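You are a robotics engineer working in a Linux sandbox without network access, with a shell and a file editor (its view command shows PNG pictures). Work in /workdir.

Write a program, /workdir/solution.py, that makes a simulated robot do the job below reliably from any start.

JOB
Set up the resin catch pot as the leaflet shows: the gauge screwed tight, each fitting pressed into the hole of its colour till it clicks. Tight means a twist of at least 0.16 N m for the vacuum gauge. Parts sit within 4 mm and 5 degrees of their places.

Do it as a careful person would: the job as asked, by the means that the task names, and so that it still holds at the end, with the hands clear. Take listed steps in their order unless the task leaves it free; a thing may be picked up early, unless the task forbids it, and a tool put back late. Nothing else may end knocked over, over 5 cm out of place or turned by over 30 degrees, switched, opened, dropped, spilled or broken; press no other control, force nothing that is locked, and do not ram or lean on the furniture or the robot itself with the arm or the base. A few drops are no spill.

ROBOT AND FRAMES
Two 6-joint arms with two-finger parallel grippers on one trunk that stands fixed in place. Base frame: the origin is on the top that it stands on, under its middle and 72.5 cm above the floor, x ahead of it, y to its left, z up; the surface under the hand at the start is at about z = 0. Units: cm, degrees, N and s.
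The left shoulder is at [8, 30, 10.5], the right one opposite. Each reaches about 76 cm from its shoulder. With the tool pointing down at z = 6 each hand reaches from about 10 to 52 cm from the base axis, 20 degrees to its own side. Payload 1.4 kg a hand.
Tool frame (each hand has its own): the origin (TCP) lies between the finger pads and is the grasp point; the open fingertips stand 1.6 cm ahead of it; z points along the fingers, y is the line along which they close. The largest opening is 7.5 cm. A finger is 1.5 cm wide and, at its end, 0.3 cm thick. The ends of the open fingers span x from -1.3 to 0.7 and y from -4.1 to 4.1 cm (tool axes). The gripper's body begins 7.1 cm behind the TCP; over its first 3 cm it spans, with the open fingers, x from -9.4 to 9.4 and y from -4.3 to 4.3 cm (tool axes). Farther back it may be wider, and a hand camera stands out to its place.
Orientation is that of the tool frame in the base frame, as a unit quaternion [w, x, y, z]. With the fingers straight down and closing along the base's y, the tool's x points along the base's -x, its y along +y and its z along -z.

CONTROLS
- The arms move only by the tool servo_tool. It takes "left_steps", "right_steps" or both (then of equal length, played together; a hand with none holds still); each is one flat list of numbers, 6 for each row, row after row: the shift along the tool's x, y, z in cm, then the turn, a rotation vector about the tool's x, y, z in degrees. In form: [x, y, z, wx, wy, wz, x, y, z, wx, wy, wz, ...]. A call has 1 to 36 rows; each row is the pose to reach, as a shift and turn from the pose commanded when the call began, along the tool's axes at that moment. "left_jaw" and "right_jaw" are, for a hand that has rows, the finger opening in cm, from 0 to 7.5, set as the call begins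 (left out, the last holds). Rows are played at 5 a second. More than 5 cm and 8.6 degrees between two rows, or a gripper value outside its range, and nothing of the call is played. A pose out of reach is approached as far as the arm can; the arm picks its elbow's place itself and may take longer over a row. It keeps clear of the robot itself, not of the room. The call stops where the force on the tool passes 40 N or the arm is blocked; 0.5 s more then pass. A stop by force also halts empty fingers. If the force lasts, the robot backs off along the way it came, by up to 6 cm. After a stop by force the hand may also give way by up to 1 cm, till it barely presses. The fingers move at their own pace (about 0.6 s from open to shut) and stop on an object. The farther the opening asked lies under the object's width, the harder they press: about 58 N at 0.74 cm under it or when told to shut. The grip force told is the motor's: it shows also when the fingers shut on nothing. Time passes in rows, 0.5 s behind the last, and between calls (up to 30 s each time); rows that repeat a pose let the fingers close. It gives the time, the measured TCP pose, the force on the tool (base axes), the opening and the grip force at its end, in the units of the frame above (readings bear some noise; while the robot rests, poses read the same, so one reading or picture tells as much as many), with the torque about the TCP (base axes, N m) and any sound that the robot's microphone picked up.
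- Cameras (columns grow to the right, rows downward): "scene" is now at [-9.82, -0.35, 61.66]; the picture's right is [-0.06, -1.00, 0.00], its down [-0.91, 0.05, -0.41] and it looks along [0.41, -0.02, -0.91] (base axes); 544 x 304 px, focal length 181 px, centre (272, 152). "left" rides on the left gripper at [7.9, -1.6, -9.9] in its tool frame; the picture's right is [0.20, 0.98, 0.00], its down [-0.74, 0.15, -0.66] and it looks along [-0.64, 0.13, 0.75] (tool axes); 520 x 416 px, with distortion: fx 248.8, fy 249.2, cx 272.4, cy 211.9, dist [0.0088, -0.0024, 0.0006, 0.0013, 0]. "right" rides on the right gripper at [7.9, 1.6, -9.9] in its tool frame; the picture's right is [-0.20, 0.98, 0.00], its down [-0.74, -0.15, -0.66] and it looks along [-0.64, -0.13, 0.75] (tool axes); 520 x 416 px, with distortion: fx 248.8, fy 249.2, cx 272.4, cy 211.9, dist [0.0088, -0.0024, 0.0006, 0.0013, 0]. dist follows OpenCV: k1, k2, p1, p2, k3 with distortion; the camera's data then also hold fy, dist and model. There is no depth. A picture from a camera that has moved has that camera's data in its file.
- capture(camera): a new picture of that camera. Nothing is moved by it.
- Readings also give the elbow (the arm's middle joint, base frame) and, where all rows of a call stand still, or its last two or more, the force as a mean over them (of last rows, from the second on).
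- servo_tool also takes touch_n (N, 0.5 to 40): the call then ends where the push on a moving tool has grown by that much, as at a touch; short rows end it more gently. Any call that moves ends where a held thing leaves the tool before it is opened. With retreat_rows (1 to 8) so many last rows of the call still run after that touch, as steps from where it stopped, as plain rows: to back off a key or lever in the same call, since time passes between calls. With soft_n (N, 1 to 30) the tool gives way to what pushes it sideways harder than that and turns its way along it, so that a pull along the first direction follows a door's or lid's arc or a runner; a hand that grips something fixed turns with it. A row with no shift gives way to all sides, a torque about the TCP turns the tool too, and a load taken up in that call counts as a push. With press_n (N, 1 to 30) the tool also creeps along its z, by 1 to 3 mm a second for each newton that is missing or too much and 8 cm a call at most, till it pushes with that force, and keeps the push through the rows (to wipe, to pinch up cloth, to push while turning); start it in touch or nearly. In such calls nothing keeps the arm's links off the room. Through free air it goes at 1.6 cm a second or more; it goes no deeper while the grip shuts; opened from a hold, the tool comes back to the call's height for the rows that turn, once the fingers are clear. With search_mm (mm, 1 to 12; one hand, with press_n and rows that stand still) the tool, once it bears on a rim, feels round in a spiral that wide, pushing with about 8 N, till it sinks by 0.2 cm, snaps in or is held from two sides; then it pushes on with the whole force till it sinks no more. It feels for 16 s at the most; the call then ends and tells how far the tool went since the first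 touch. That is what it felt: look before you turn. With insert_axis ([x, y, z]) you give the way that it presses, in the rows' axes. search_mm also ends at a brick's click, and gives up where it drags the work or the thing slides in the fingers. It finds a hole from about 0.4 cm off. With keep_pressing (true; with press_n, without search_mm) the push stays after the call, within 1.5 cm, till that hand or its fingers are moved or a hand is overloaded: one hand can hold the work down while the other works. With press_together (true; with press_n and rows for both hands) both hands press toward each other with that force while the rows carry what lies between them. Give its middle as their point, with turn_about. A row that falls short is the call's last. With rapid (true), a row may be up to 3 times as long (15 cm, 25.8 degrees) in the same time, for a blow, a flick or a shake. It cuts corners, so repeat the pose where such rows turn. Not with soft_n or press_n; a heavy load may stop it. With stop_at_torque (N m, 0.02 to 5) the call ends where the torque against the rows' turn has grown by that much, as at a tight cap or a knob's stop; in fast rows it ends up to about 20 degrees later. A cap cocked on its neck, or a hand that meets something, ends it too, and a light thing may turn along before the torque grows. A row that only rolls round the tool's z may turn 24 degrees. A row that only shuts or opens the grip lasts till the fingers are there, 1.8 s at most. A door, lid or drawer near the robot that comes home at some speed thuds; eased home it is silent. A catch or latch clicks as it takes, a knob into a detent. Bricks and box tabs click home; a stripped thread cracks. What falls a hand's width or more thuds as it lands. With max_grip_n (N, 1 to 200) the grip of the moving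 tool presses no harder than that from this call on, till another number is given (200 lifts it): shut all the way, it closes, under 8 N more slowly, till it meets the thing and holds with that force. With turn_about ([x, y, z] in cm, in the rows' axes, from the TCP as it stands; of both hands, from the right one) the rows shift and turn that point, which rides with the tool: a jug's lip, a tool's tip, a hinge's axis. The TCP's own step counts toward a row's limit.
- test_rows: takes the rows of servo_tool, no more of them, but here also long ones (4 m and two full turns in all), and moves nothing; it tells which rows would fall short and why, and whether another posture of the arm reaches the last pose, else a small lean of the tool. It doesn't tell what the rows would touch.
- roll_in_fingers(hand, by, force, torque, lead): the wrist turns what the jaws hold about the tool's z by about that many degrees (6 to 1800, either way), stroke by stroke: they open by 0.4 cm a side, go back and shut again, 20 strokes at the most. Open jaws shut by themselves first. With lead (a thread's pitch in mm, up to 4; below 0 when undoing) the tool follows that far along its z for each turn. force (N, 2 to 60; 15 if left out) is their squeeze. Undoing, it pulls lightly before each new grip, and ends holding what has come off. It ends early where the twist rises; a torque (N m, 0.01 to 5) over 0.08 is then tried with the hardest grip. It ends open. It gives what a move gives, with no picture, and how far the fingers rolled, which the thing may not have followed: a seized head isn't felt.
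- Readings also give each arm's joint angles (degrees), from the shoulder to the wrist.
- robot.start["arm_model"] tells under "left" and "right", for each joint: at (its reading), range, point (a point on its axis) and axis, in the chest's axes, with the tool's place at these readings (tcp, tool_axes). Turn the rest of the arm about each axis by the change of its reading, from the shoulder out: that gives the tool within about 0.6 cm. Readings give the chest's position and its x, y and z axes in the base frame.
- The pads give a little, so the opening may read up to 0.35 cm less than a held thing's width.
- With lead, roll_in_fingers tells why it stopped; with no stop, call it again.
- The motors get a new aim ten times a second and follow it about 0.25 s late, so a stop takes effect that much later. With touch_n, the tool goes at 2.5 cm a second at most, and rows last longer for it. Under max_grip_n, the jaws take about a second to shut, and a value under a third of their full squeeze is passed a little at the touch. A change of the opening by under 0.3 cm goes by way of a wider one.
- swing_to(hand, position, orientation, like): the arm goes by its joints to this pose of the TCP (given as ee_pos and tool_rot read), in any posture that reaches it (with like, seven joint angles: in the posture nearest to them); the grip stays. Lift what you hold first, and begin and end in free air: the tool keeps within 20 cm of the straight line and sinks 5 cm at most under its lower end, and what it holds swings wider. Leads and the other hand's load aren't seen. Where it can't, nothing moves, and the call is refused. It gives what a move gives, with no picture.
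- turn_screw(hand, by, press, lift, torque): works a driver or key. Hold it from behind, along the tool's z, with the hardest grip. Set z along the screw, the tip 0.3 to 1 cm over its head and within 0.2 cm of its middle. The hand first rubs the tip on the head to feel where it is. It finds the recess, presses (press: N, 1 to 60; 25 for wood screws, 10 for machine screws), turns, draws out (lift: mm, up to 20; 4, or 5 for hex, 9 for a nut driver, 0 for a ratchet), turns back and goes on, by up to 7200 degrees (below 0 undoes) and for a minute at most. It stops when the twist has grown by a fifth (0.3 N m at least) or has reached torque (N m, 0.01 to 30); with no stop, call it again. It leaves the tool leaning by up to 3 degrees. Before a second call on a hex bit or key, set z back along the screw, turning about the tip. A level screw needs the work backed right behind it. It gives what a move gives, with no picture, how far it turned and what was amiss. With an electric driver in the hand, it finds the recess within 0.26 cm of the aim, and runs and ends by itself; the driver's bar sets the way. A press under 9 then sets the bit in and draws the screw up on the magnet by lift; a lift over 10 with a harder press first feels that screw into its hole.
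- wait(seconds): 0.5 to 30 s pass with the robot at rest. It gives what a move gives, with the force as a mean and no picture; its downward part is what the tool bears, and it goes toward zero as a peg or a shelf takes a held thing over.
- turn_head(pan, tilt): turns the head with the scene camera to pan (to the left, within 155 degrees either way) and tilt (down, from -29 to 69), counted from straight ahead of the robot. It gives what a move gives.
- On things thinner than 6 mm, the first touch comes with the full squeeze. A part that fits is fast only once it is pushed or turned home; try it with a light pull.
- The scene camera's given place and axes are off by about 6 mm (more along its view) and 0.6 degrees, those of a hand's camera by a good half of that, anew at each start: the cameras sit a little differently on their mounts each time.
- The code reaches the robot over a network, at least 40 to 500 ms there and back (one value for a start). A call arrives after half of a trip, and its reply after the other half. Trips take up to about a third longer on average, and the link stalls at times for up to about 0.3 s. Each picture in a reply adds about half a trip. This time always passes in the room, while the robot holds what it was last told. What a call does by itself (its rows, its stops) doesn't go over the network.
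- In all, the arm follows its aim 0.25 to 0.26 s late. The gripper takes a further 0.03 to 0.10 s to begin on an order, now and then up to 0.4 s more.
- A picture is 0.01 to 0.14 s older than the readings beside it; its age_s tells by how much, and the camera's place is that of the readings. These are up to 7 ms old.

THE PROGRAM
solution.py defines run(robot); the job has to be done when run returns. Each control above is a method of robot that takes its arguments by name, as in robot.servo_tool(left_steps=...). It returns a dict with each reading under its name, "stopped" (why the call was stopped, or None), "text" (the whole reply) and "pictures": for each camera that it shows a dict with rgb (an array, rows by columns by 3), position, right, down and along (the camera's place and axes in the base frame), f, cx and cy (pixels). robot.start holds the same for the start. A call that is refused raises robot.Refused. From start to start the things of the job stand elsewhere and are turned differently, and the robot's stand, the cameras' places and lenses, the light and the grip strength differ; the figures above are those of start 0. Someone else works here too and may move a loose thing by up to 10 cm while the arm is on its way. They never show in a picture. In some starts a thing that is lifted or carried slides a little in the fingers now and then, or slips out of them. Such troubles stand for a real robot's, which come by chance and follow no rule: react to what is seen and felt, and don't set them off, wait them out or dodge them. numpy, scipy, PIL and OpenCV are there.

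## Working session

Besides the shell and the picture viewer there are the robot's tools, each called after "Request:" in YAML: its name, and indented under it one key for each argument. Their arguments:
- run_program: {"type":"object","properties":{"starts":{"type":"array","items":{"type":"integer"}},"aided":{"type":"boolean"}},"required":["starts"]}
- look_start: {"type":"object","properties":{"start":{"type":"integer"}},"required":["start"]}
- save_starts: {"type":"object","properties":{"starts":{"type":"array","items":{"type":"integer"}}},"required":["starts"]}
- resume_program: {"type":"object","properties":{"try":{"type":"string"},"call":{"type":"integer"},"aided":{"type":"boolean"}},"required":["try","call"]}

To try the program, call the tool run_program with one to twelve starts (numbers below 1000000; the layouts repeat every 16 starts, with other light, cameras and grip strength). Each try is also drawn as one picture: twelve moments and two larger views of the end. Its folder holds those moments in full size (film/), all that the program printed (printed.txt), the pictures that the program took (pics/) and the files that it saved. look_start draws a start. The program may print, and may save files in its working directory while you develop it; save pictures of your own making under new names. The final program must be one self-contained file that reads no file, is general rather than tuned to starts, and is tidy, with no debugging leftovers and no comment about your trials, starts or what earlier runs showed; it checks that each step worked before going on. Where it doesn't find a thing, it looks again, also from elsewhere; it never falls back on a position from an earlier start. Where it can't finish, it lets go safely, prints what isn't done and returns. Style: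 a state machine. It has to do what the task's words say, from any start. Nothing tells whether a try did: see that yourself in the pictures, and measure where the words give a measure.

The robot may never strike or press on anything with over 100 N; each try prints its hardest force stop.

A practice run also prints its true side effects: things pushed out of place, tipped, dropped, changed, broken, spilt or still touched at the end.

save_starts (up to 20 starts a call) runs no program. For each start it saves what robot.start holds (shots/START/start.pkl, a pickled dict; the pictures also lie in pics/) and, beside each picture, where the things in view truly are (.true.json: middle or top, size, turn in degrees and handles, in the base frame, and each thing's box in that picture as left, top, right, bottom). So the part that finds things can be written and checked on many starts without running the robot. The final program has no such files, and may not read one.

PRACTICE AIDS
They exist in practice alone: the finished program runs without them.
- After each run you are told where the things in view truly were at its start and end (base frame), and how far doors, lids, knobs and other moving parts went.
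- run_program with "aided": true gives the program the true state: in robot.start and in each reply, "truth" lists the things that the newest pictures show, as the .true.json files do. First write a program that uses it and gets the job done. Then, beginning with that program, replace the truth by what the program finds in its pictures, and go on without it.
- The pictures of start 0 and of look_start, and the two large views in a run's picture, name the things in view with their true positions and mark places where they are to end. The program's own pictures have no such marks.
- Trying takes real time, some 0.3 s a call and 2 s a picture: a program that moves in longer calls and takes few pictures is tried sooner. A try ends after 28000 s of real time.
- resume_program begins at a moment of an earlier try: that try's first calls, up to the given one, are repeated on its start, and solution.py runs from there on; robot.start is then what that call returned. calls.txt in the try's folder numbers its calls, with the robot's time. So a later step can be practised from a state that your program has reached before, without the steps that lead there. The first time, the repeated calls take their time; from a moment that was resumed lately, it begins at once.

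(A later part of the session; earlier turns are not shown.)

```bash
cd /workdir && cat build.sh && wc -l src/* && cat src/00_head.py src/10_kin.py src/20_arm.py
```

```text
#!/bin/bash
# build.sh dev [exp.py] | final
cd /workdir
join(){ for f in "$@"; do cat $f; echo; echo; done; }
if [ "$1" = final ]; then join src/*.py | grep -v '#DBG' | sed -e :a -e '/^\n*$/{$d;N;ba' -e '}' > solution.py
else (echo "def run(robot): pass"; join src/*.py dev/hooks.py) > dev/lib.py; [ "$1" = lib ] || join src/*.py $2 dev/hooks.py > solution.py; fi
python3 -m py_compile solution.py
  137 src/00_head.py
  103 src/10_kin.py
  211 src/20_arm.py
  263 src/30_view.py
  223 src/40_shapes.py
  121 src/50_find.py
  149 src/55_bench.py
  216 src/60_plan.py
  201 src/65_skills.py
  197 src/70_job.py
 1821 total
"""Sets up the resin catch pot: liner cup, rim seal, lid, vacuum gauge, three fittings.

Lengths are in cm, angles in degrees, forces in N, all in the robot's base frame.
"""
import itertools
from collections import Counter
from contextlib import suppress
from dataclasses import dataclass
from functools import cached_property

import cv2
import numpy as np
from scipy import ndimage, sparse
from scipy.sparse.csgraph import connected_components
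from scipy.spatial import KDTree
from scipy.spatial.transform import Rotation


class Setback(Exception):
    """A step did not work and may be tried again."""


# ---------------------------------------------------------------- geometry

UP = np.array([0.0, 0.0, 1.0])
FINGERS_DOWN = np.diag([-1.0, 1.0, -1.0])
norm = np.linalg.norm


def unit(v):
    return v / np.maximum(norm(v, axis=-1, keepdims=True), 1e-9)


def about_axis(index, angle):
    """Rotation matrices about a coordinate axis."""
    c, s = np.cos(np.radians(angle)), np.sin(np.radians(angle))
    i, j = (index + 1) % 3, (index + 2) % 3
    m = np.zeros(np.shape(angle) + (3, 3))
    m[..., index, index] = 1
    m[..., i, i] = m[..., j, j] = c
    m[..., i, j], m[..., j, i] = -s, s
    return m


def rot_x(angle):
    return about_axis(0, angle)


def rot_y(angle):
    return about_axis(1, angle)


def rot_z(angle):
    return about_axis(2, angle)


def rotation(vector):
    return Rotation.from_rotvec(vector, degrees=True).as_matrix()


def turn_of(matrix):
    return Rotation.from_matrix(matrix).as_rotvec(degrees=True)


def angle_between(a, b):
    return np.degrees(np.arccos(np.clip(unit(a) @ unit(b), -1, 1)))


def aligning(a, b):
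    """The smallest rotation that takes direction a to direction b."""
    return rotation(unit(np.cross(a, b)) * angle_between(a, b))


def across(axis):
    """Two unit vectors square to an axis and to each other."""
    first = unit(np.cross(axis, np.eye(3)[np.argmin(np.abs(axis))]))
    return first, np.cross(axis, first)


def heading(v):
    return np.degrees(np.arctan2(v[..., 1], v[..., 0]))


def level(angle):
    """The horizontal unit vector of a heading."""
    return rot_z(angle)[..., 0]


def wrapped(angle):
    return (angle + 180) % 360 - 180


def skew(v):
    return np.cross(np.eye(3), v[..., None, :])


def attitude(yaw, pitch, roll=0.0):
    """Tool axes with the fingers leaning by pitch from straight down toward the heading yaw."""
    return rot_z(yaw) @ rot_y(-pitch) @ FINGERS_DOWN @ rot_z(roll)


@dataclass
class Pose:
    """A place p and axes R; both may also be stacks."""
    p: np.ndarray
    R: np.ndarray

    def __getitem__(self, index):
        return Pose(self.p[index], self.R[index])

    def __matmul__(self, other):
        return Pose(self.p + (self.R @ other.p[..., None])[..., 0], self.R @ other.R)

    @property
    def inverse(self):
        return Pose(-self.p @ self.R, self.R.T)

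    def at(self, local):
        return self.p + self.R @ np.asarray(local, float)

    def local(self, points):
        return (points - self.p) @ self.R

    def shifted(self, shift):
        return Pose(self.p + shift, self.R)

    def turned(self, matrix, centre):
        return Pose(centre + (self.p - centre) @ matrix.T, matrix @ self.R)

    def toward(self, other, shares):
        """The poses at these shares of the straight way to another."""
        shares = np.asarray(shares)[:, None]
        return Pose(self.p + shares * (other.p - self.p), rotation(shares * turn_of(other.R @ self.R.T)) @ self.R)

    def gap(self, other):
        """Distance and angle to another pose."""
        return norm(other.p - self.p), norm(turn_of(other.R @ self.R.T))
# ---------------------------------------------------------------- kinematics

SIDE = {"left": 1, "right": -1}
LOWEST = np.array([-148.0, -88, -88, -178, -88, -118])
HIGHEST = np.array([148.0, 118, 85, -2, 88, 118])
JOINT_AXES = (2, 1, 1, 1, 0, 2)
LINKS = np.array([[2, 0, 0], [0, 0, 26.4], [24.5, 0, 6], [0, 0, -7.4], [0, 0, 0], [-4.4, 0, -16.63]])
LINK_WEIGHTS = np.array([0, 14.7, 9.8, 4.6, 3.9, 8.8])


def arm_base(side):
    return np.array([6.0, 30.0 * SIDE[side], 10.5])


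def chain(side, q):
    """Tool pose, joint places and joint axes for joint angles q (or a stack of them)."""
    p, R = np.broadcast_to(arm_base(side), q.shape[:-1] + (3,)), np.eye(3)
    places, axes = [], []
    for joint, index in enumerate(JOINT_AXES):
        R = R @ about_axis(index, q[..., joint])
        places.append(p)
        axes.append(R[..., index])
        p = p + R @ LINKS[joint]
    return Pose(p, R @ FINGERS_DOWN), np.stack(places, -2), np.stack(axes, -2)


def forward(side, q):
    return chain(side, q)[0]


def inverse(side, pose):
    """Joint angles for a tool pose (or a stack of them); NaN where it is out of reach."""
    wrist = pose.at(LINKS[5]) - arm_base(side)
    swivel = heading(wrist)
    m = rot_z(-swivel) @ pose.R @ FINGERS_DOWN
    pitch = np.arctan2(m[..., 0, 2], m[..., 2, 2])
    lean = -np.arcsin(np.clip(m[..., 1, 2], -1, 1))
    roll = np.arctan2(m[..., 1, 0], m[..., 1, 1])
    out = norm(wrist[..., :2], axis=-1) - LINKS[0, 0] - LINKS[3, 2] * np.sin(pitch)
    high = wrist[..., 2] - LINKS[3, 2] * np.cos(pitch)
    upper, fore = norm(LINKS[1]), norm(LINKS[2])
    cosine = (out ** 2 + high ** 2 - upper ** 2 - fore ** 2) / (2 * upper * fore)
    bend = np.arccos(np.where((np.abs(cosine) < 0.985) & (norm(wrist[..., :2], axis=-1) > 9), cosine, np.nan))
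    shoulder = np.arctan2(out, high) - np.arctan2(fore * np.sin(bend), upper + fore * np.cos(bend))
    elbow = bend - np.arctan2(LINKS[2, 0], LINKS[2, 2])
    return np.degrees(np.stack([np.radians(swivel), shoulder, elbow, pitch - shoulder - elbow, lean, roll], -1))


def joint_room(q):
    """How far the joints are from their nearest limit; very negative where there is no solution."""
    return np.nan_to_num(np.minimum(q - LOWEST, HIGHEST - q), nan=-99).min(-1)


def jacobian(side, q, point):
    """Shift (cm) of a point of the hand and turn (degrees) of the hand for a degree of each joint."""
    _, places, axes = chain(side, q)
    return np.vstack([np.radians(np.cross(axes, point - places)).T, axes.T])


def weight_torques(side, q):
    """The torque (N m) of the arm's own weight on each joint."""
    pose, places, axes = chain(side, q)
    ends = np.concatenate([places[..., 1:, :], (places[..., 5, :] + 14 * pose.R[..., 2])[..., None, :]], -2)
    weights = LINK_WEIGHTS[:, None]
    beyond = np.triu(np.ones((6, 6)))
    lever = beyond @ (weights * (places + ends) / 2) - beyond @ weights * places
    return (np.cross(lever, -UP) * axes).sum(-1) / 100


class ArmErrors:
    """How an arm and its camera truly lie against their readings.

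    Rows of values: joint offsets, sag under weight, shift and turn of the arm's foot and of the camera's mount.
    """
    EXPECTED = np.array([[0.0] * 6, [0, 0.03, 0.08, 0.3, 0.45, 0], [0, 0, 0, 0, -0.5, 0], [0.0] * 6])
    SPREAD = np.array([[1.5] * 3 + [2.5] * 3, [0.01, 0.03, 0.05, 0.15, 0.2, 0.01],
                       [0.3, 0.3, 0.3, 1.0, 1.0, 0.01], [0.4] * 3 + [0.35] * 3])
    BACKLASH = np.array([0.17, 0.15, 0.15, 0.15, 0.14, 0.1])

    def __init__(self, side):
        self.side = side
        self.values = self.EXPECTED.copy()

    def joint_errors(self, q, drive, values):
        load = weight_torques(self.side, q)
        leaning = np.tanh(load / 0.15)
        return values[0] + values[1] * load + self.BACKLASH * (leaning - (1 - np.abs(leaning)) * drive)

    def tool(self, q, drive, values=None):
        """The true tool pose at readings q; drive is the way that each joint last turned."""
        values = self.values if values is None else values
        pose = forward(self.side, q + self.joint_errors(q, drive, values))
        return pose.turned(rotation(values[2, 3:]), arm_base(self.side)).shifted(values[2, :3])

    def mount(self, told, values=None):
        slip = (self.values if values is None else values)[3]
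        return Pose(told.p + slip[:3], rotation(slip[3:]) @ told.R)

    def readings_for(self, pose, drive=0.0):
        """What the joints read when the tool truly has this pose."""
        foot = self.values[2]
        true = inverse(self.side, pose.shifted(-foot[:3]).turned(rotation(-foot[3:]), arm_base(self.side)))
        return true - self.joint_errors(true - self.joint_errors(true, drive, self.values), drive, self.values)
# ---------------------------------------------------------------- moving an arm

STIFFNESS = np.radians([80.0, 80, 80, 10, 10, 10])      # N m for a degree that a joint trails its aim
FRICTION = np.array([0.6, 0.55, 0.55, 0.18, 0.14, 0.14])        # N m, without load
PARKED = np.array([-48.0, -20, 10, -25, 0, 0])
WIDE = 7.5
FINGER_TIP = np.array([0.4, 0.0, 1.6])


def between(stations, step):
    """Joint angles along straight legs through some stations, at most a step apart."""
    legs = [np.linspace(a, b, 2 + int(np.abs(b - a).max() / step))[1:] for a, b in zip(stations, stations[1:])]
    return np.vstack([stations[0]] + legs)


class Arm:
    """One arm, moved by true poses. Its aim leads each joint by as much as friction holds it back."""

    def __init__(self, robot, side, bench):
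        self.robot, self.side, self.bench = robot, side, bench
        bench.arms.append(self)
        self.base = arm_base(side)
        self.mirror = np.where([1, 0, 0, 0, 1, 1], -SIDE[side], 1.0)      # takes over postures of the right arm
        self.errors = ArmErrors(side)
        self.drive, self.pull = np.zeros(6), np.zeros(6)        # the way that each joint last turned, and is led
        self.lag = np.tile([0.0, 1.0], (6, 1))
        self.lag_doubt = np.tile(np.diag([0.03, 0.08]), (6, 1, 1))
        self.sounds = ""
        self.load = None
        self.push = 0.0
        self.q = None
        self.read(robot.start)
        self.target, self.aim, self.aim_known = self.q, self.q, False
        tool, camera = forward(side, self.q), told_pose(robot.start["pictures"][side])
        self.told_mount = Pose(tool.local(camera.p), tool.R.T @ camera.R)

    def note(self, q):
        if self.q is not None:
            q = np.where(np.isnan(q), self.q, q)
            self.drive = np.clip(self.drive + (q - self.q) / 0.2, -1, 1)
        self.q = q

    def read(self, reply):
        sign, angles = SIDE[self.side], reply[self.side + "_joint angles"]
        q = np.array([-sign * angles[0], angles[1], angles[3] - 90, angles[4] - 90,
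                      sign * (angles[5] - 90), sign * angles[6]])
        place = forward(self.side, q).p
        self.note(q + np.linalg.pinv(jacobian(self.side, q, place)[:3]) @ (reply[self.side + "_ee_pos"] - place))
        self.width = reply[self.side + "_width"]
        self.squeeze = reply[self.side + "_finger_force"]
        self.force = np.array(reply[self.side + "_wrist_force"])
        self.torque = np.array(reply[self.side + "_wrist_torque"])
        self.sounds += "".join(line for line in reply["text"].lower().splitlines() if "sound" in line or "heard" in line or "click" in line)

    @property
    def pose(self):
        return self.errors.tool(self.q, self.drive)

    @property
    def mount(self):
        return self.errors.mount(self.told_mount)

    def limbs(self, q):
        """Points along the arm's links."""
        hand, joints, _ = chain(self.side, q)
        return between([*joints[1:5], hand.p], 3.0)

    def look(self):
        """Takes a picture; the camera's place in it is also the freshest reading of the joints."""
        picture = self.robot.capture(camera=self.side)["pictures"][self.side]
        camera = told_pose(picture)
        axes = camera.R @ self.told_mount.R.T
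        self.note(inverse(self.side, Pose(camera.p - axes @ self.told_mount.p, axes)))
        return View(picture, self.bench, self)

    def fix_aim(self):
        """Gives the motors an absolute aim, from which later rows can be counted. Needs free air."""
        aim = np.clip(self.aim, LOWEST + 2, HIGHEST - 2)
        pose = forward(self.side, aim)
        self.read(self.robot.swing_to(hand=self.side, position=pose.p.tolist(),
                                      orientation=np.roll(Rotation.from_matrix(pose.R).as_quat(), 1).tolist()))
        self.aim, self.aim_known = aim, True
        self.lag[:, 0] = 0

    def play(self, aims, jaw=None, **options):
        """Plays a list of joint aims as rows of servo_tool."""
        rows = [self.aim]
        for aim in np.clip(aims, LOWEST, HIGHEST):
            far, turn = forward(self.side, rows[-1]).gap(forward(self.side, aim))
            rows += list(np.linspace(rows[-1], aim, 2 + int(max(far / 4.6, turn / 8.0)))[1:])
        for first in range(1, len(rows), 36):
            batch = np.array(rows[first:first + 36])
            start, poses = forward(self.side, self.aim), forward(self.side, batch)
            steps = np.hstack([start.local(poses.p), turn_of(start.R.T @ poses.R)])
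            arguments = {self.side + "_steps": steps.ravel().tolist(), **options}
            if jaw is not None:
                arguments[self.side + "_jaw"] = float(np.clip(jaw, 0, WIDE))
            reply = self.robot.servo_tool(**arguments)
            self.read(reply)
            self.aim = batch[-1]
            if reply["stopped"] or "out of reach" in reply["text"]:
                self.aim, self.aim_known, self.pull, self.push = self.q, False, np.zeros(6), 0.0
                raise Setback(f"the {self.side} arm was stopped: {reply['stopped'] or 'out of reach'}")

    def band(self, q):
        """Half the width of the band of aims within which friction holds each joint, as a rule."""
        return (FRICTION + 0.11 * np.abs(weight_torques(self.side, q))) / STIFFNESS

    def learn_lag(self, travel, direction):
        """A Kalman step for each joint's friction band: its middle, and its width against the rule."""
        self.lag_doubt += np.diag([0.002, 0.001])
        for joint in np.flatnonzero((direction * travel > 0.3)):
            row, doubt = np.array([1.0, direction[joint] * self.band(self.q)[joint]]), self.lag_doubt[joint]
            gain = doubt @ row / (row @ doubt @ row + 0.05)
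            self.lag[joint] += gain * np.clip(self.aim[joint] - self.q[joint] - row @ self.lag[joint], -0.7, 0.7)
            self.lag_doubt[joint] = doubt - np.outer(gain, row @ doubt)
        self.lag[:, 1] = np.clip(self.lag[:, 1], 0.4, 2.0)

    def follow(self, path, free=True, push=0.0, **options):
        """Takes the joints along a list of readings, to end pushing down with a force; free says that the hand touches nothing."""
        start, before, aims = self.q, self.q, []
        run = np.zeros(6)
        for q, force in zip(path, np.linspace(self.push, push, len(path) + 1)[1:]):
            self.pull = np.clip(self.pull + (q - before) / 0.08, -1, 1)
            run = np.where(run * (q - before) < 0, 0, run) + q - before
            true = q + self.errors.joint_errors(q, 0.0, self.errors.values)
            point = forward(self.side, true).at(self.load.pose.p if self.load else FINGER_TIP)
            weight = HANDLING[self.load.name].weight if self.load else 0.0
            torques = np.degrees(jacobian(self.side, true, point)[2]) * (weight - force) / 100
            aims.append(q + self.lag[:, 0] + self.lag[:, 1] * self.band(q) * self.pull + torques / STIFFNESS)
            before = q
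        self.target, self.push = path[-1], push
        self.play(aims + aims[-1:], **options)
        direction = np.sign(run) * (np.abs(run) > 0.6)
        self.drive = np.where(direction != 0, direction, self.drive)
        _KEEP.setdefault("lag", []).append((self.side, self.q, self.aim, direction, self.q - start, free, len(path), self.load and self.load.name))  #DBG
        if free:
            travel = self.q - start
            self.learn_lag(travel, np.where(np.abs(path[-1] - start) < 0.6, np.sign(travel), direction))

    def path_to(self, goal, speed):
        """Readings along the straight way to a pose, at about speed cm a row and easing in and out."""
        start = self.pose
        far, turn = start.gap(goal)
        count = 1 + int(1.3 * max(far / speed, turn / (2.3 * speed)))
        even = np.arange(1, count + 1) / count
        path = self.errors.readings_for(start.toward(goal, even - 0.08 * np.sin(2 * np.pi * even)), self.drive)
        if np.isnan(path).any():
            raise Setback(f"the {self.side} arm cannot reach that far")
        last_step = path[-1] - (path[-3] if count > 2 else self.q)
        path[-1] = self.errors.readings_for(goal, np.clip(self.drive + last_step / 0.2, -1, 1))
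        return path

    def move(self, goal, speed=3.0, free=True, **options):
        self.follow(self.path_to(goal, speed), free, **options)

    def press(self, force):
        """Pushes down with a force where the hand has been sent."""
        self.follow([self.target] * (2 + int(abs(force - self.push) / 4)), False, force)

    def relax(self):
        """Takes all push and twist off the hand where it is."""
        self.pull = np.zeros(6)
        self.follow([self.q] * (2 + int(self.push / 6)), False)

    def lift(self, height):
        """Goes straight up by a height, or as far as the arm can."""
        pose = self.pose
        for part in np.arange(height, 0.4, -0.5):
            q = self.errors.readings_for(pose.shifted(part * UP))
            if joint_room(q) > 0.5:
                return self.move(pose.shifted(part * UP), 0.4 + part / 5)

    def sweep(self, *stations, **options):
        """Goes briskly through a list of joint readings, all joints evenly."""
        dense = between([self.q, *stations], 1.0)
        poses = forward(self.side, dense)
        turns = norm(turn_of(poses.R[1:] @ poses.R[:-1].transpose(0, 2, 1)), axis=1)
        effort = np.r_[0, np.cumsum(np.maximum(norm(np.diff(poses.p, axis=0), axis=1) / 4.0, turns / 7.2))]
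        count = 3 + int(effort[-1])
        pace = np.cumsum(np.minimum(np.minimum(np.arange(count), np.arange(count)[::-1]) + 1, 3))
        reached = np.r_[pace, pace[-1]] / pace[-1] * effort[-1]
        self.lag_doubt[:, 0, 0] += (np.abs(dense[-1] - dense[0]).max() / 100) ** 2
        self.follow(np.column_stack([np.interp(reached, effort, joint) for joint in dense.T]), False, **options)

    def travel(self, goal, jaw=None):
        """Goes round all that is known to stand in the way, to a pose or to joint readings."""
        q = self.errors.readings_for(goal) if isinstance(goal, Pose) else goal
        if joint_room(q) < 0:
            raise Setback(f"the {self.side} arm cannot reach that far")
        self.sweep(*route(self, q, self.width if jaw is None else max(jaw, self.width)), jaw=jaw)

    def settle(self, goal, point=(0, 0, 0), within=0.1, tries=6):
        """Nudges the joints till a point of the tool frame is where it would be in the goal pose; gives the distance left."""
        for left in range(tries, -1, -1):
            pose = self.pose
            miss = np.r_[goal.at(point) - pose.at(point), turn_of(goal.R @ pose.R.T)]
            log("settle", miss, self.aim - self.q)  #DBG
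            if left == 0 or norm(miss[:3] * [1, 1, 0.7]) < within and norm(miss[3:]) < 1.2:
                return norm(miss[:3])
            weights = np.array([1, 1, 1, 0.1, 0.1, 0.1])
            slope = weights[:, None] * jacobian(self.side, self.q, pose.at(point))
            used = np.ones(6, bool)
            for least in (0.06, 0.12, 0.16):
                step = np.linalg.solve((slope * used).T @ (slope * used) + 0.002 * np.eye(6), (slope * used).T @ (weights * miss))
                used = np.abs(step) >= min(least, np.abs(step).max())
            step = used * np.sign(step) * np.maximum(np.abs(step), 0.16)
            self.follow(self.q + np.outer([0.5, 1.0], step))

    def set_jaw(self, width, grip=200.0):
        self.play([self.aim] * (7 if grip < 200 else 3), jaw=width, max_grip_n=grip)
```

```bash
cd /workdir && cat src/55_bench.py src/60_plan.py
```

```text
# ---------------------------------------------------------------- what stands where

POSTS = [((0.0, 0.0), 5.0, 60.0), ((6.0, 30.0), 7.5, 16.5), ((6.0, -30.0), 7.5, 16.5)]     # mast and arm feet: place, radius, height
MAT_COLOUR = np.array([0.92, 1.0, 1.07])
SEEN, SURE = 0.45, 0.62                              # shares of its edges by which a thing may be there, and is


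def leaflet_heights(cloud, grid):
    """The leaflet and the wall behind it as heights over the table, from the points that were seen on them."""
    cloud, heights = cloud[(cloud[:, 2] > 1.5) & (cloud[:, 0] > 35) & (np.abs(cloud[:, 1]) < 42)], np.zeros(grid.shape[:2])
    if len(cloud) < 30:
        return heights
    terms = np.column_stack([np.ones(len(cloud)), cloud[:, 1:]])
    trios = np.random.default_rng(0).integers(len(cloud), size=(300, 3))
    planes = (np.linalg.pinv(terms[trios]) @ cloud[trios, :1])[..., 0]
    agree = (np.abs(planes @ terms.T - cloud[:, 0]) < 0.5) & (planes[:, 2:] > 0.2) & (planes[:, 2:] < 1.2)
    sheet = agree[agree.sum(1).argmax()]
    if sheet.sum() >= 20:
        foot, slant, lean = np.linalg.lstsq(terms[sheet], cloud[sheet, 0], rcond=None)[0]
        along = np.sort(cloud[sheet, 1])
        ends = np.searchsorted(along, along + 41)
        first = (ends - np.arange(len(along))).argmax()
        right, left = along[first + 1], along[ends[first] - 2]
        border = np.clip(41.3 - (left - right), 1.0, 3.0)
        rise = (grid[..., 0] + 0.4 - foot - slant * grid[..., 1]) / lean
        heights = np.clip(rise, 0, 27.5) * (grid[..., 1] > right - border) * (grid[..., 1] < left + border)
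        behind = cloud[~sheet & (cloud[:, 0] > foot + 15), 0]
        if len(behind) >= 10:
            heights[grid[..., 0] > np.median(behind) - 1] = 40
    return heights


class Bench:
    """The poses of the job's things, and a map of all else that stands on the table."""
    CELL = 0.6

    def __init__(self):
        self.arms = []
        self.things, self.placed = {}, []
        self.balance = {}
        self.grid = table_grid(self.CELL)
        self.heights = self.field = None

    def from_things(self, points, skip=(), most=6.0):
        """Distance of points from the nearest of the job's things."""
        gap = np.full(points.shape[:-1], most)
        for name, pose in self.things.items():
            if name not in skip:
                shape = SHAPES[name]
                near = norm(points - pose.at(shape.middle), axis=-1) < most + np.hypot(shape.radius, shape.height / 2)
                gap[near] = np.minimum(gap[near], shape.distance(pose.local(points[near])))
        return gap

    def from_fixtures(self, points):
        """Distance of points from the mapped surroundings and the robot's own posts."""
        cells = np.moveaxis((points - self.grid[0, 0]) / self.CELL, -1, 0)
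        gap = ndimage.map_coordinates(self.field, cells, order=1, mode="nearest")
        for place, radius, height in POSTS:
            gap = np.minimum(gap, np.maximum(norm(points[..., :2] - place, axis=-1) - radius, points[..., 2] - height))
        return gap

    def set_heights(self, heights):
        filled = np.arange(0, 34, self.CELL) < heights[..., None]
        outside, within = ndimage.distance_transform_edt(~filled), ndimage.distance_transform_edt(filled)
        self.heights, self.field = heights, np.where(filled, 0.5 - within, outside - 0.5) * self.CELL

    def chart_room(self, views, cloud):
        """Takes each camera's colour cast from the mat, and maps the tall surroundings."""
        middle = self.grid[(np.abs(self.grid[..., 0] - 28) < 20) & (np.abs(self.grid[..., 1]) < 32)][None]
        for side in {view.side for view in views}:
            colours = [sample(view.rgb, view.project(middle))[view.frames(view.project(middle))] for view in views if view.side == side]
            colours = np.vstack(colours) + 1.0
            self.balance[side] = MAT_COLOUR / np.median(colours / colours[:, 1:2], 0)
        self.set_heights(leaflet_heights(cloud, self.grid))

    def chart_clutter(self, views):
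        """Maps whatever else hides the bare mat from all sides."""
        solid, heights = np.ones(self.heights.shape, bool), np.zeros(self.heights.shape)
        for height in np.arange(0.0, 9.0):
            solid &= self.from_things(self.grid + height * UP) > 0.7
        for height in np.arange(1, 5) * self.CELL:
            bare = np.zeros(solid.shape)
            for view in views:
                pixels = view.project(self.grid + height * UP)
                bare += view.frames(pixels) & (sample(cv2.erode(view.tints["bare"], np.ones((3, 3))), pixels) > 128)
            solid = ndimage.binary_opening(solid & (ndimage.median_filter(bare, 3) < 2), np.ones((3, 3)))
            heights[solid] = height + self.CELL / 2
        self.set_heights(np.maximum(self.heights * (self.from_things(self.grid + 2 * UP) > 1.5), heights))

    def screened(self, point, eyes, skip):
        """From which places a point is hidden by things or surroundings."""
        line = point + (eyes - point)[:, None] * np.linspace(0.1, 0.9, 15)[:, None]
        return (np.minimum(self.from_things(line, skip, 1.0), self.from_fixtures(line) + 0.5) < 0.6).any(1)

    def put(self, name, pose):
        """Notes a thing's pose; what sits on it goes along."""
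        for part in self.placed:
            if SEATS[part][0] == name:
                self.put(part, pose @ self.things[name].inverse @ self.things[part])
        self.things[name] = pose

    def home(self, name):
        support, seat = SEATS[name]
        return Pose(self.things[support].at(seat), rot_z(heading(self.things[support].R[:, 0])))

    def sits(self, name):
        miss = self.things[name].p - self.home(name).p
        return norm(miss[:2]) < 0.45 and miss[2] < 0.3 and angle_between(self.things[name].R[:, 2], UP) < 4.5

    def sunk(self, name):
        """How far a thing has to rise to be out of the pot."""
        place = self.things[name].p - self.things[POT].p
        return max(POT_RIM - place[2], 0) if norm(place[:2]) < 6 else 0.0

    def ground(self, name):
        """The spots on which a loose thing could rest, and which of them are free."""
        grid = table_grid(FINE)
        if name != POT and POT in self.things:
            pot = self.things[POT].p
            top = self.things[LID].p[2] + LID_FACE if LID in self.placed else SEATS[name][1][2] if name in (SEAL, LID) else POT_FLOOR
            grid[norm((grid - pot)[..., :2], axis=-1) < 7, 2] = top
        return grid, (self.from_things(grid + 1.3 * UP, [name]) > 0.9) & (self.from_fixtures(grid + 2 * UP) > -1.5)

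    def leads(self, name, views):
        """The likeliest places of a thing."""
        return [starts[0].p for starts in itertools.islice(guesses(name, views, *self.ground(name)), 3)]

    def find(self, name, views):
        """Searches views for a thing and notes its pose; tells whether a hand camera has seen it."""
        best, found = SEEN, None
        for starts in itertools.islice(guesses(name, views, *self.ground(name)), 6):
            close = best_views(name, starts[0], views, 3)
            if any(view.side for view in close):
                pose, share = identify(name, starts, close)
                if share > best:
                    best, found = share, pose
                if share > SURE:
                    break
        if found:
            self.put(name, Pose(found.p, rot_z(label_heading(found, views) + 180)) if name == POT else found)
            log("found", name, best, found.p, truly(name, found))  #DBG
        return found is not None

    def moved(self, view):
        """The loose things that a view fails to show at their places."""
        shares = {name: fit_pose(SHAPES[name], [view], pose, resting(name, pose, 0.3), 0.6)[1][0]
                  for name, pose in self.things.items() if name not in self.placed}
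        log("moved?", {name[-8:]: round(float(share), 2) for name, share in shares.items()})  #DBG
        return [name for name, share in shares.items() if share < 0.3]
# ---------------------------------------------------------------- keeping clear

def hand_spheres(side, width):
    """Spheres (x, y, z in the tool frame, radius) that fill the fingers, their rails, the motor and the camera."""
    spheres = []
    for z in (1.47, 1.0, 0.5, 0.0, -0.6, -1.3, -2.2, -3.2, -4.6, -6.0):
        radius = np.interp(z, FINGER_Z, FINGER_THICK) / 2
        back, front = np.interp(z + radius / 2, FINGER_Z, FINGER_BACK) + 0.8 * radius, FINGER_FRONT - radius
        for x in np.linspace(back, front, 2 + int((front - back) / (0.6 + 2 * radius))):
            spheres += [(x, sign * (width / 2 + radius), z, radius) for sign in (-1, 1)]
    rail = max(2.8, width / 2 + 0.9)
    spheres += [(x, y, -7.1, 1.9) for x in (-7.6, -4.4, -1.1) for y in np.linspace(-rail, rail, 4)]
    spheres += [(-4.4, 0, z, 3.4) for z in (-11, -14, -17)]
    spheres += [(x, -0.2 * SIDE[side] * x, z, radius) for x, z, radius in ((0.5, -12, 1.4), (3, -12, 1.4), (5.5, -11.8, 1.5), (8.6, -10.8, 2.0))]
    return np.array(spheres)


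def clearances(arm, q, width, skip=(), load=None):
    """For a stack of joint readings, how far each sphere of the hand, the wrist, the forearm and a load is from all else."""
    tool = arm.errors.tool(q, 0.0)
    _, places, axes = chain(arm.side, q + arm.errors.values[0])
    spheres = hand_spheres(arm.side, width)
    if load:
        hull = load.pose.p + SHAPES[load.name].hull @ load.pose.R.T
        spheres = np.vstack([spheres, np.column_stack([hull, np.zeros(len(hull))])])
    links = ([places[:, 4] + out * axes[:, 4] for out in (4, 7)] + [places[:, 3] + 4 * axes[:, 4]]
             + [places[:, 3] + share * (places[:, 2] - places[:, 3]) for share in (0, 0.2, 0.4)])
    centres = np.concatenate([tool.p[:, None] + spheres[:, :3] @ tool.R.transpose(0, 2, 1), np.stack(links, 1)], 1)
    gap = np.minimum(arm.bench.from_things(centres, skip, 8.0), arm.bench.from_fixtures(centres))
    for other in arm.bench.arms:
        if other is not arm:
            limbs = KDTree(other.limbs(other.mirror * PARKED))
            gap = np.minimum(gap, limbs.query(centres, distance_upper_bound=15)[0] - 6.0)
    return np.minimum(gap, centres[..., 2]) - np.r_[spheres[:, 3], [3.6] * len(links)]


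def route(arm, goal, width):
    """Joint readings through which an arm gets to a goal, as short a way as leaves it room."""
    def room(path):
        return clearances(arm, path, width, [arm.load.name] if arm.load else [], arm.load).min(1)

    start, random = arm.q, np.random.default_rng(0)
    ends = room(np.array([start, goal])) - 0.3
    rise = np.array([0, -0.6, -0.6, 0, 0, 0])
    ways = [[]] + [[start + first * rise, goal + second * rise] for first in (0, 6, 12, 20, 30) for second in (0, 6, 12, 20, 30)]
    for spread in np.linspace(4, 40, 120):
        ways.append([start + share * (goal - start) + spread * (rise + random.normal(0, 0.6, 6)) for share in np.sort(random.random(2))])
    ways = [np.array([start, *way, goal]) for way in ways if all(joint_room(q) > 0 for q in way)]
    best = None
    for way in sorted(ways, key=lambda way: norm(np.diff(way, axis=0), axis=1).sum()):
        path = between(way, 2.0)
        tool, places, _ = chain(arm.side, path)
        wanted = np.minimum(ends[0] + 0.3 * norm(tool.p - tool.p[0], axis=1), ends[1] + 0.3 * norm(tool.p - tool.p[-1], axis=1))
        spare = min((room(path) - np.minimum(wanted, 3.0)).min(), norm((places[:, 4] - arm.base)[:, :2], axis=1).min() - 9.5)
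        if best is None or spare > best[0]:
            best = spare, way
        if spare >= 0:
            break
    log("route", arm.side, best[0], len(best[1]), ends)  #DBG
    if best[0] < -1.5:
        raise Setback(f"the {arm.side} arm has no clear way")
    return best[1][1:]


# ---------------------------------------------------------------- choosing how to take a thing

@dataclass
class Handling:
    """How a thing is held and put in its place."""
    height: float           # of the hold, on the thing's axis
    width: float            # of the thing at that height
    opening: float
    force: float
    weight: float
    depth: float            # by which it sinks into its place
    aside: tuple = (0.0,)   # where its axis may lie along the line on which the fingers close
    laid: tuple = ()        # its tilt when it is let go lying, and when it has come to rest


HANDLING = {
    CUP: Handling(5.4, 5.6, WIDE, 5.0, 0.1, 7.7, laid=(88, 84.3)),
    SEAL: Handling(0.9, 1.14, 3.2, 20.0, 0.3, 0.8, aside=(-6.55, 6.55)),
    LID: Handling(2.95, 2.6, 4.8, 200.0, 2.0, 0.7),
    GAUGE: Handling(3.85, 4.38, 6.6, 200.0, 0.7, 0.6, laid=(102, 60)),
    VALVE: Handling(2.8, 2.22, 4.4, 200.0, 0.1, 1.0, laid=(102, 90)),
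    RED_TAIL: Handling(3.55, 1.06, 3.8, 200.0, 0.1, 1.1, laid=(90, 90)),
    BLUE_TAIL: Handling(3.55, 1.06, 3.8, 200.0, 0.1, 1.1, laid=(90, 90)),
}
BITES = {0.0: (0.0, 0, 0.3), 0.3: (0.0, 0, 0.85), 0.8: (0.2, 0, 1.25)}      # cost: point of the tool frame at the hold
SPINS = Pose(np.zeros((24, 3)), rot_z(np.arange(24) * 15.0))
EASY_LEAN = 15.0            # puts the wrist straight above the hold
RELAY_COST = 4.0
RELEASE = 1.1               # by which the fingers open to let go


@dataclass
class Transfer:
    """One carry: the tool's pose in the thing's frame, and where the thing is put."""
    arm: Arm
    grasp: Pose
    goal: Pose
    final: bool
    cost: float


def grasps(name):
    """All ways to hold a thing but for the spin round its axis: tool poses in its frame, their leans and their costs."""
    handling = HANDLING[name]
    leans, costs, asides = np.array(list(itertools.product(np.arange(-180, 180, 2.5), BITES, handling.aside))).T
    bites = np.array([BITES[cost] for cost in costs]) + np.outer(asides, [0, 1, 0])
    holds = Pose(handling.height * UP, attitude(0.0, leans)) @ Pose(-bites, np.eye(3))
    spheres = hand_spheres("left", handling.width + 0.6)
    gaps = SHAPES[name].distance(holds.p[:, None] + spheres[:, :3] @ holds.R.transpose(0, 2, 1)) - spheres[:, 3]
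    clear = gaps.min(1) > 0.15
    return holds[clear], leans[clear], costs[clear]


def hover_height(name, pose, tool):
    """How far above its hold the fingers are well clear of a thing."""
    return (pose.p + SHAPES[name].hull @ pose.R.T)[:, 2].max() + 4.0 - tool.p[..., 2]


def awkwardness(arm, name, pose, holds, width, rise=None):
    """For holds (rows) and spins (columns), how hard it is to come down on a thing so; infinite where it can't be done."""
    tools = pose @ SPINS[None] @ holds[:, None]
    cost = np.full(tools.p.shape[:2], np.inf)
    able = (tools.R[..., 2, 2] < -0.45) & (np.abs(tools.R[..., 2, 1]) < 0.3)
    able[able] = joint_room(inverse(arm.side, tools[able])) > -3
    if not able.any():
        return cost
    low = tools[able]
    high = low.shifted(np.outer(hover_height(name, pose, low) if rise is None else rise, UP))
    q, q_high = arm.errors.readings_for(low), arm.errors.readings_for(high)
    joints = np.minimum(joint_room(q), joint_room(q_high))
    good = (joints > 3) & (norm((low.at(LINKS[5]) - arm.base)[:, :2], axis=1) > 11) & (np.minimum(q, q_high)[:, 2] > -60)
    able[able] = good
    if not able.any():
        return cost
    q, q_high, joints = q[good], q_high[good], joints[good]
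    gaps = np.minimum(clearances(arm, q, width, [name]), clearances(arm, (q + q_high) / 2, width, [name]))
    tips = np.count_nonzero(hand_spheres(arm.side, width)[:, 2] > -1)
    near, far = gaps[:, :tips].min(1), gaps[:, tips:].min(1)
    cost[able] = np.where((near > 0.15) & (far > 0.3),
                          0.1 / np.maximum(near, 0.1) + 1.5 / np.clip(far, 0.1, 3) + 4 / joints
                          + (q[:, 5] / 130) ** 2 + 3 * np.abs(low.R[good, 2, 1]) + np.maximum(-35 - q[:, 2], 0) / 15
                          + 2 * arm.bench.screened(pose.at(SHAPES[name].middle), low[good].at(arm.mount.p), [name, POT]), np.inf)
    return cost


def relay_spots(bench, name, count=3):
    """The freest places of the table that both arms reach."""
    grid = bench.grid[::2, ::2].reshape(-1, 3)
    room = np.minimum(bench.from_things(grid + 0.5 * UP, [name], 14.0), bench.from_fixtures(grid))
    reach = np.max([norm((grid - arm_base(side))[:, :2], axis=1) for side in SIDE], 0)
    worth = np.where(room > SHAPES[name].radius + 1.5, room - np.maximum(reach - 44, 0) - np.maximum(20 - grid[:, 0], 0), -np.inf)
    for _ in range(count):
        if worth.max() > -np.inf:
            spot = grid[worth.argmax()]
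            worth[norm(grid - spot, axis=1) < 7] = -np.inf
            yield spot


def plan_transfer(bench, name, failures):
    """The next carry of a thing: straight to its place, or to a spot where it can be taken up in a better way."""
    shape, handling, arms, home = SHAPES[name], HANDLING[name], bench.arms, bench.home(name)
    holds, leans, hold_costs = grasps(name)

    def tables(pose, width=handling.opening, rise=None):
        return np.array([awkwardness(arm, name, pose, holds, width, rise) for arm in arms])

    def carry(take, put):
        return take + (put if name == LID else put.min(2, keepdims=True)) + hold_costs[:, None]

    here = tables(bench.things[name])
    here += max(failures - 1.5, 0) * np.random.default_rng(int(2 * failures)).random((len(arms), 1, here.shape[2]))
    there = tables(home, handling.width + RELEASE, handling.depth + 2.5) + (((leans - EASY_LEAN) / 12) ** 2)[:, None]
    choices = [(carry(here, there), home)]
    for spot in relay_spots(bench, name):
        if min(costs.min() for costs, _ in choices) < 8:
            break
        for yaw in (0.0, 90.0, 180.0, 270.0) if name == LID else (0.0,):
            stood = shape.rest(spot, 0.0, yaw)
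            standing = tables(stood)
            onward = RELAY_COST + carry(standing, there).min()
            choices.append((carry(here, standing) + onward, stood))
        if handling.laid and choices[-1][0].min() > 30:
            for yaw in np.arange(0.0, 360, 30):
                laid, lying = shape.rest(spot, handling.laid[0], yaw), tables(shape.rest(spot, handling.laid[1], yaw))
                rest = min(carry(lying, there).min(), carry(lying, standing).min() + onward)
                choices.append((carry(here, tables(laid)) + RELAY_COST + rest, laid))
    costs, goal = min(choices, key=lambda choice: choice[0].min())
    if np.isinf(costs.min()):
        raise Setback(f"there is no way to take the {name}")
    side, hold, spin = np.unravel_index(costs.argmin(), costs.shape)
    log("plan", name, arms[side].side, "lean", leans[hold], "bite", hold_costs[hold], "cost", costs.min(), "home" if goal is home else (goal.p.round(), goal.R[:, 2]))  #DBG
    return Transfer(arms[side], SPINS[spin] @ holds[hold], goal, goal is home, costs.min())


def vantages(bench, point, count, skip):
    """An arm and its joint readings for several looks at a point, from well above the table and from sides far apart."""
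    yaws, pitches, distances = np.array(list(itertools.product(np.arange(0.0, 360, 20), (-10, 10, 25, 40), (14, 19)))).T
    axes = attitude(yaws, pitches)
    tools = Pose(point - distances[:, None] * axes[..., 2], axes)
    for arm in sorted(bench.arms, key=lambda arm: abs(norm((point - arm.base)[:2]) - 33)):
        q = arm.errors.readings_for(tools)
        good = (joint_room(q) > 4) & (q[:, 2] > -60) & (norm((tools.at(LINKS[5]) - arm.base)[:, :2], axis=1) > 12)
        if good.any():
            good[good] = clearances(arm, q[good], WIDE).min(1) > 3
        if good.any():
            q, eyes = q[good], tools[good].at(arm.mount.p)
            worth = -0.02 * norm(q - arm.q, axis=1) - 0.3 * distances[good] - 20 * bench.screened(point + UP, eyes, skip)
            for _ in range(count):
                best = worth.argmax()
                worth -= np.maximum(20 - norm(eyes - eyes[best], axis=1), 0)
                yield arm, q[best]
            return
```

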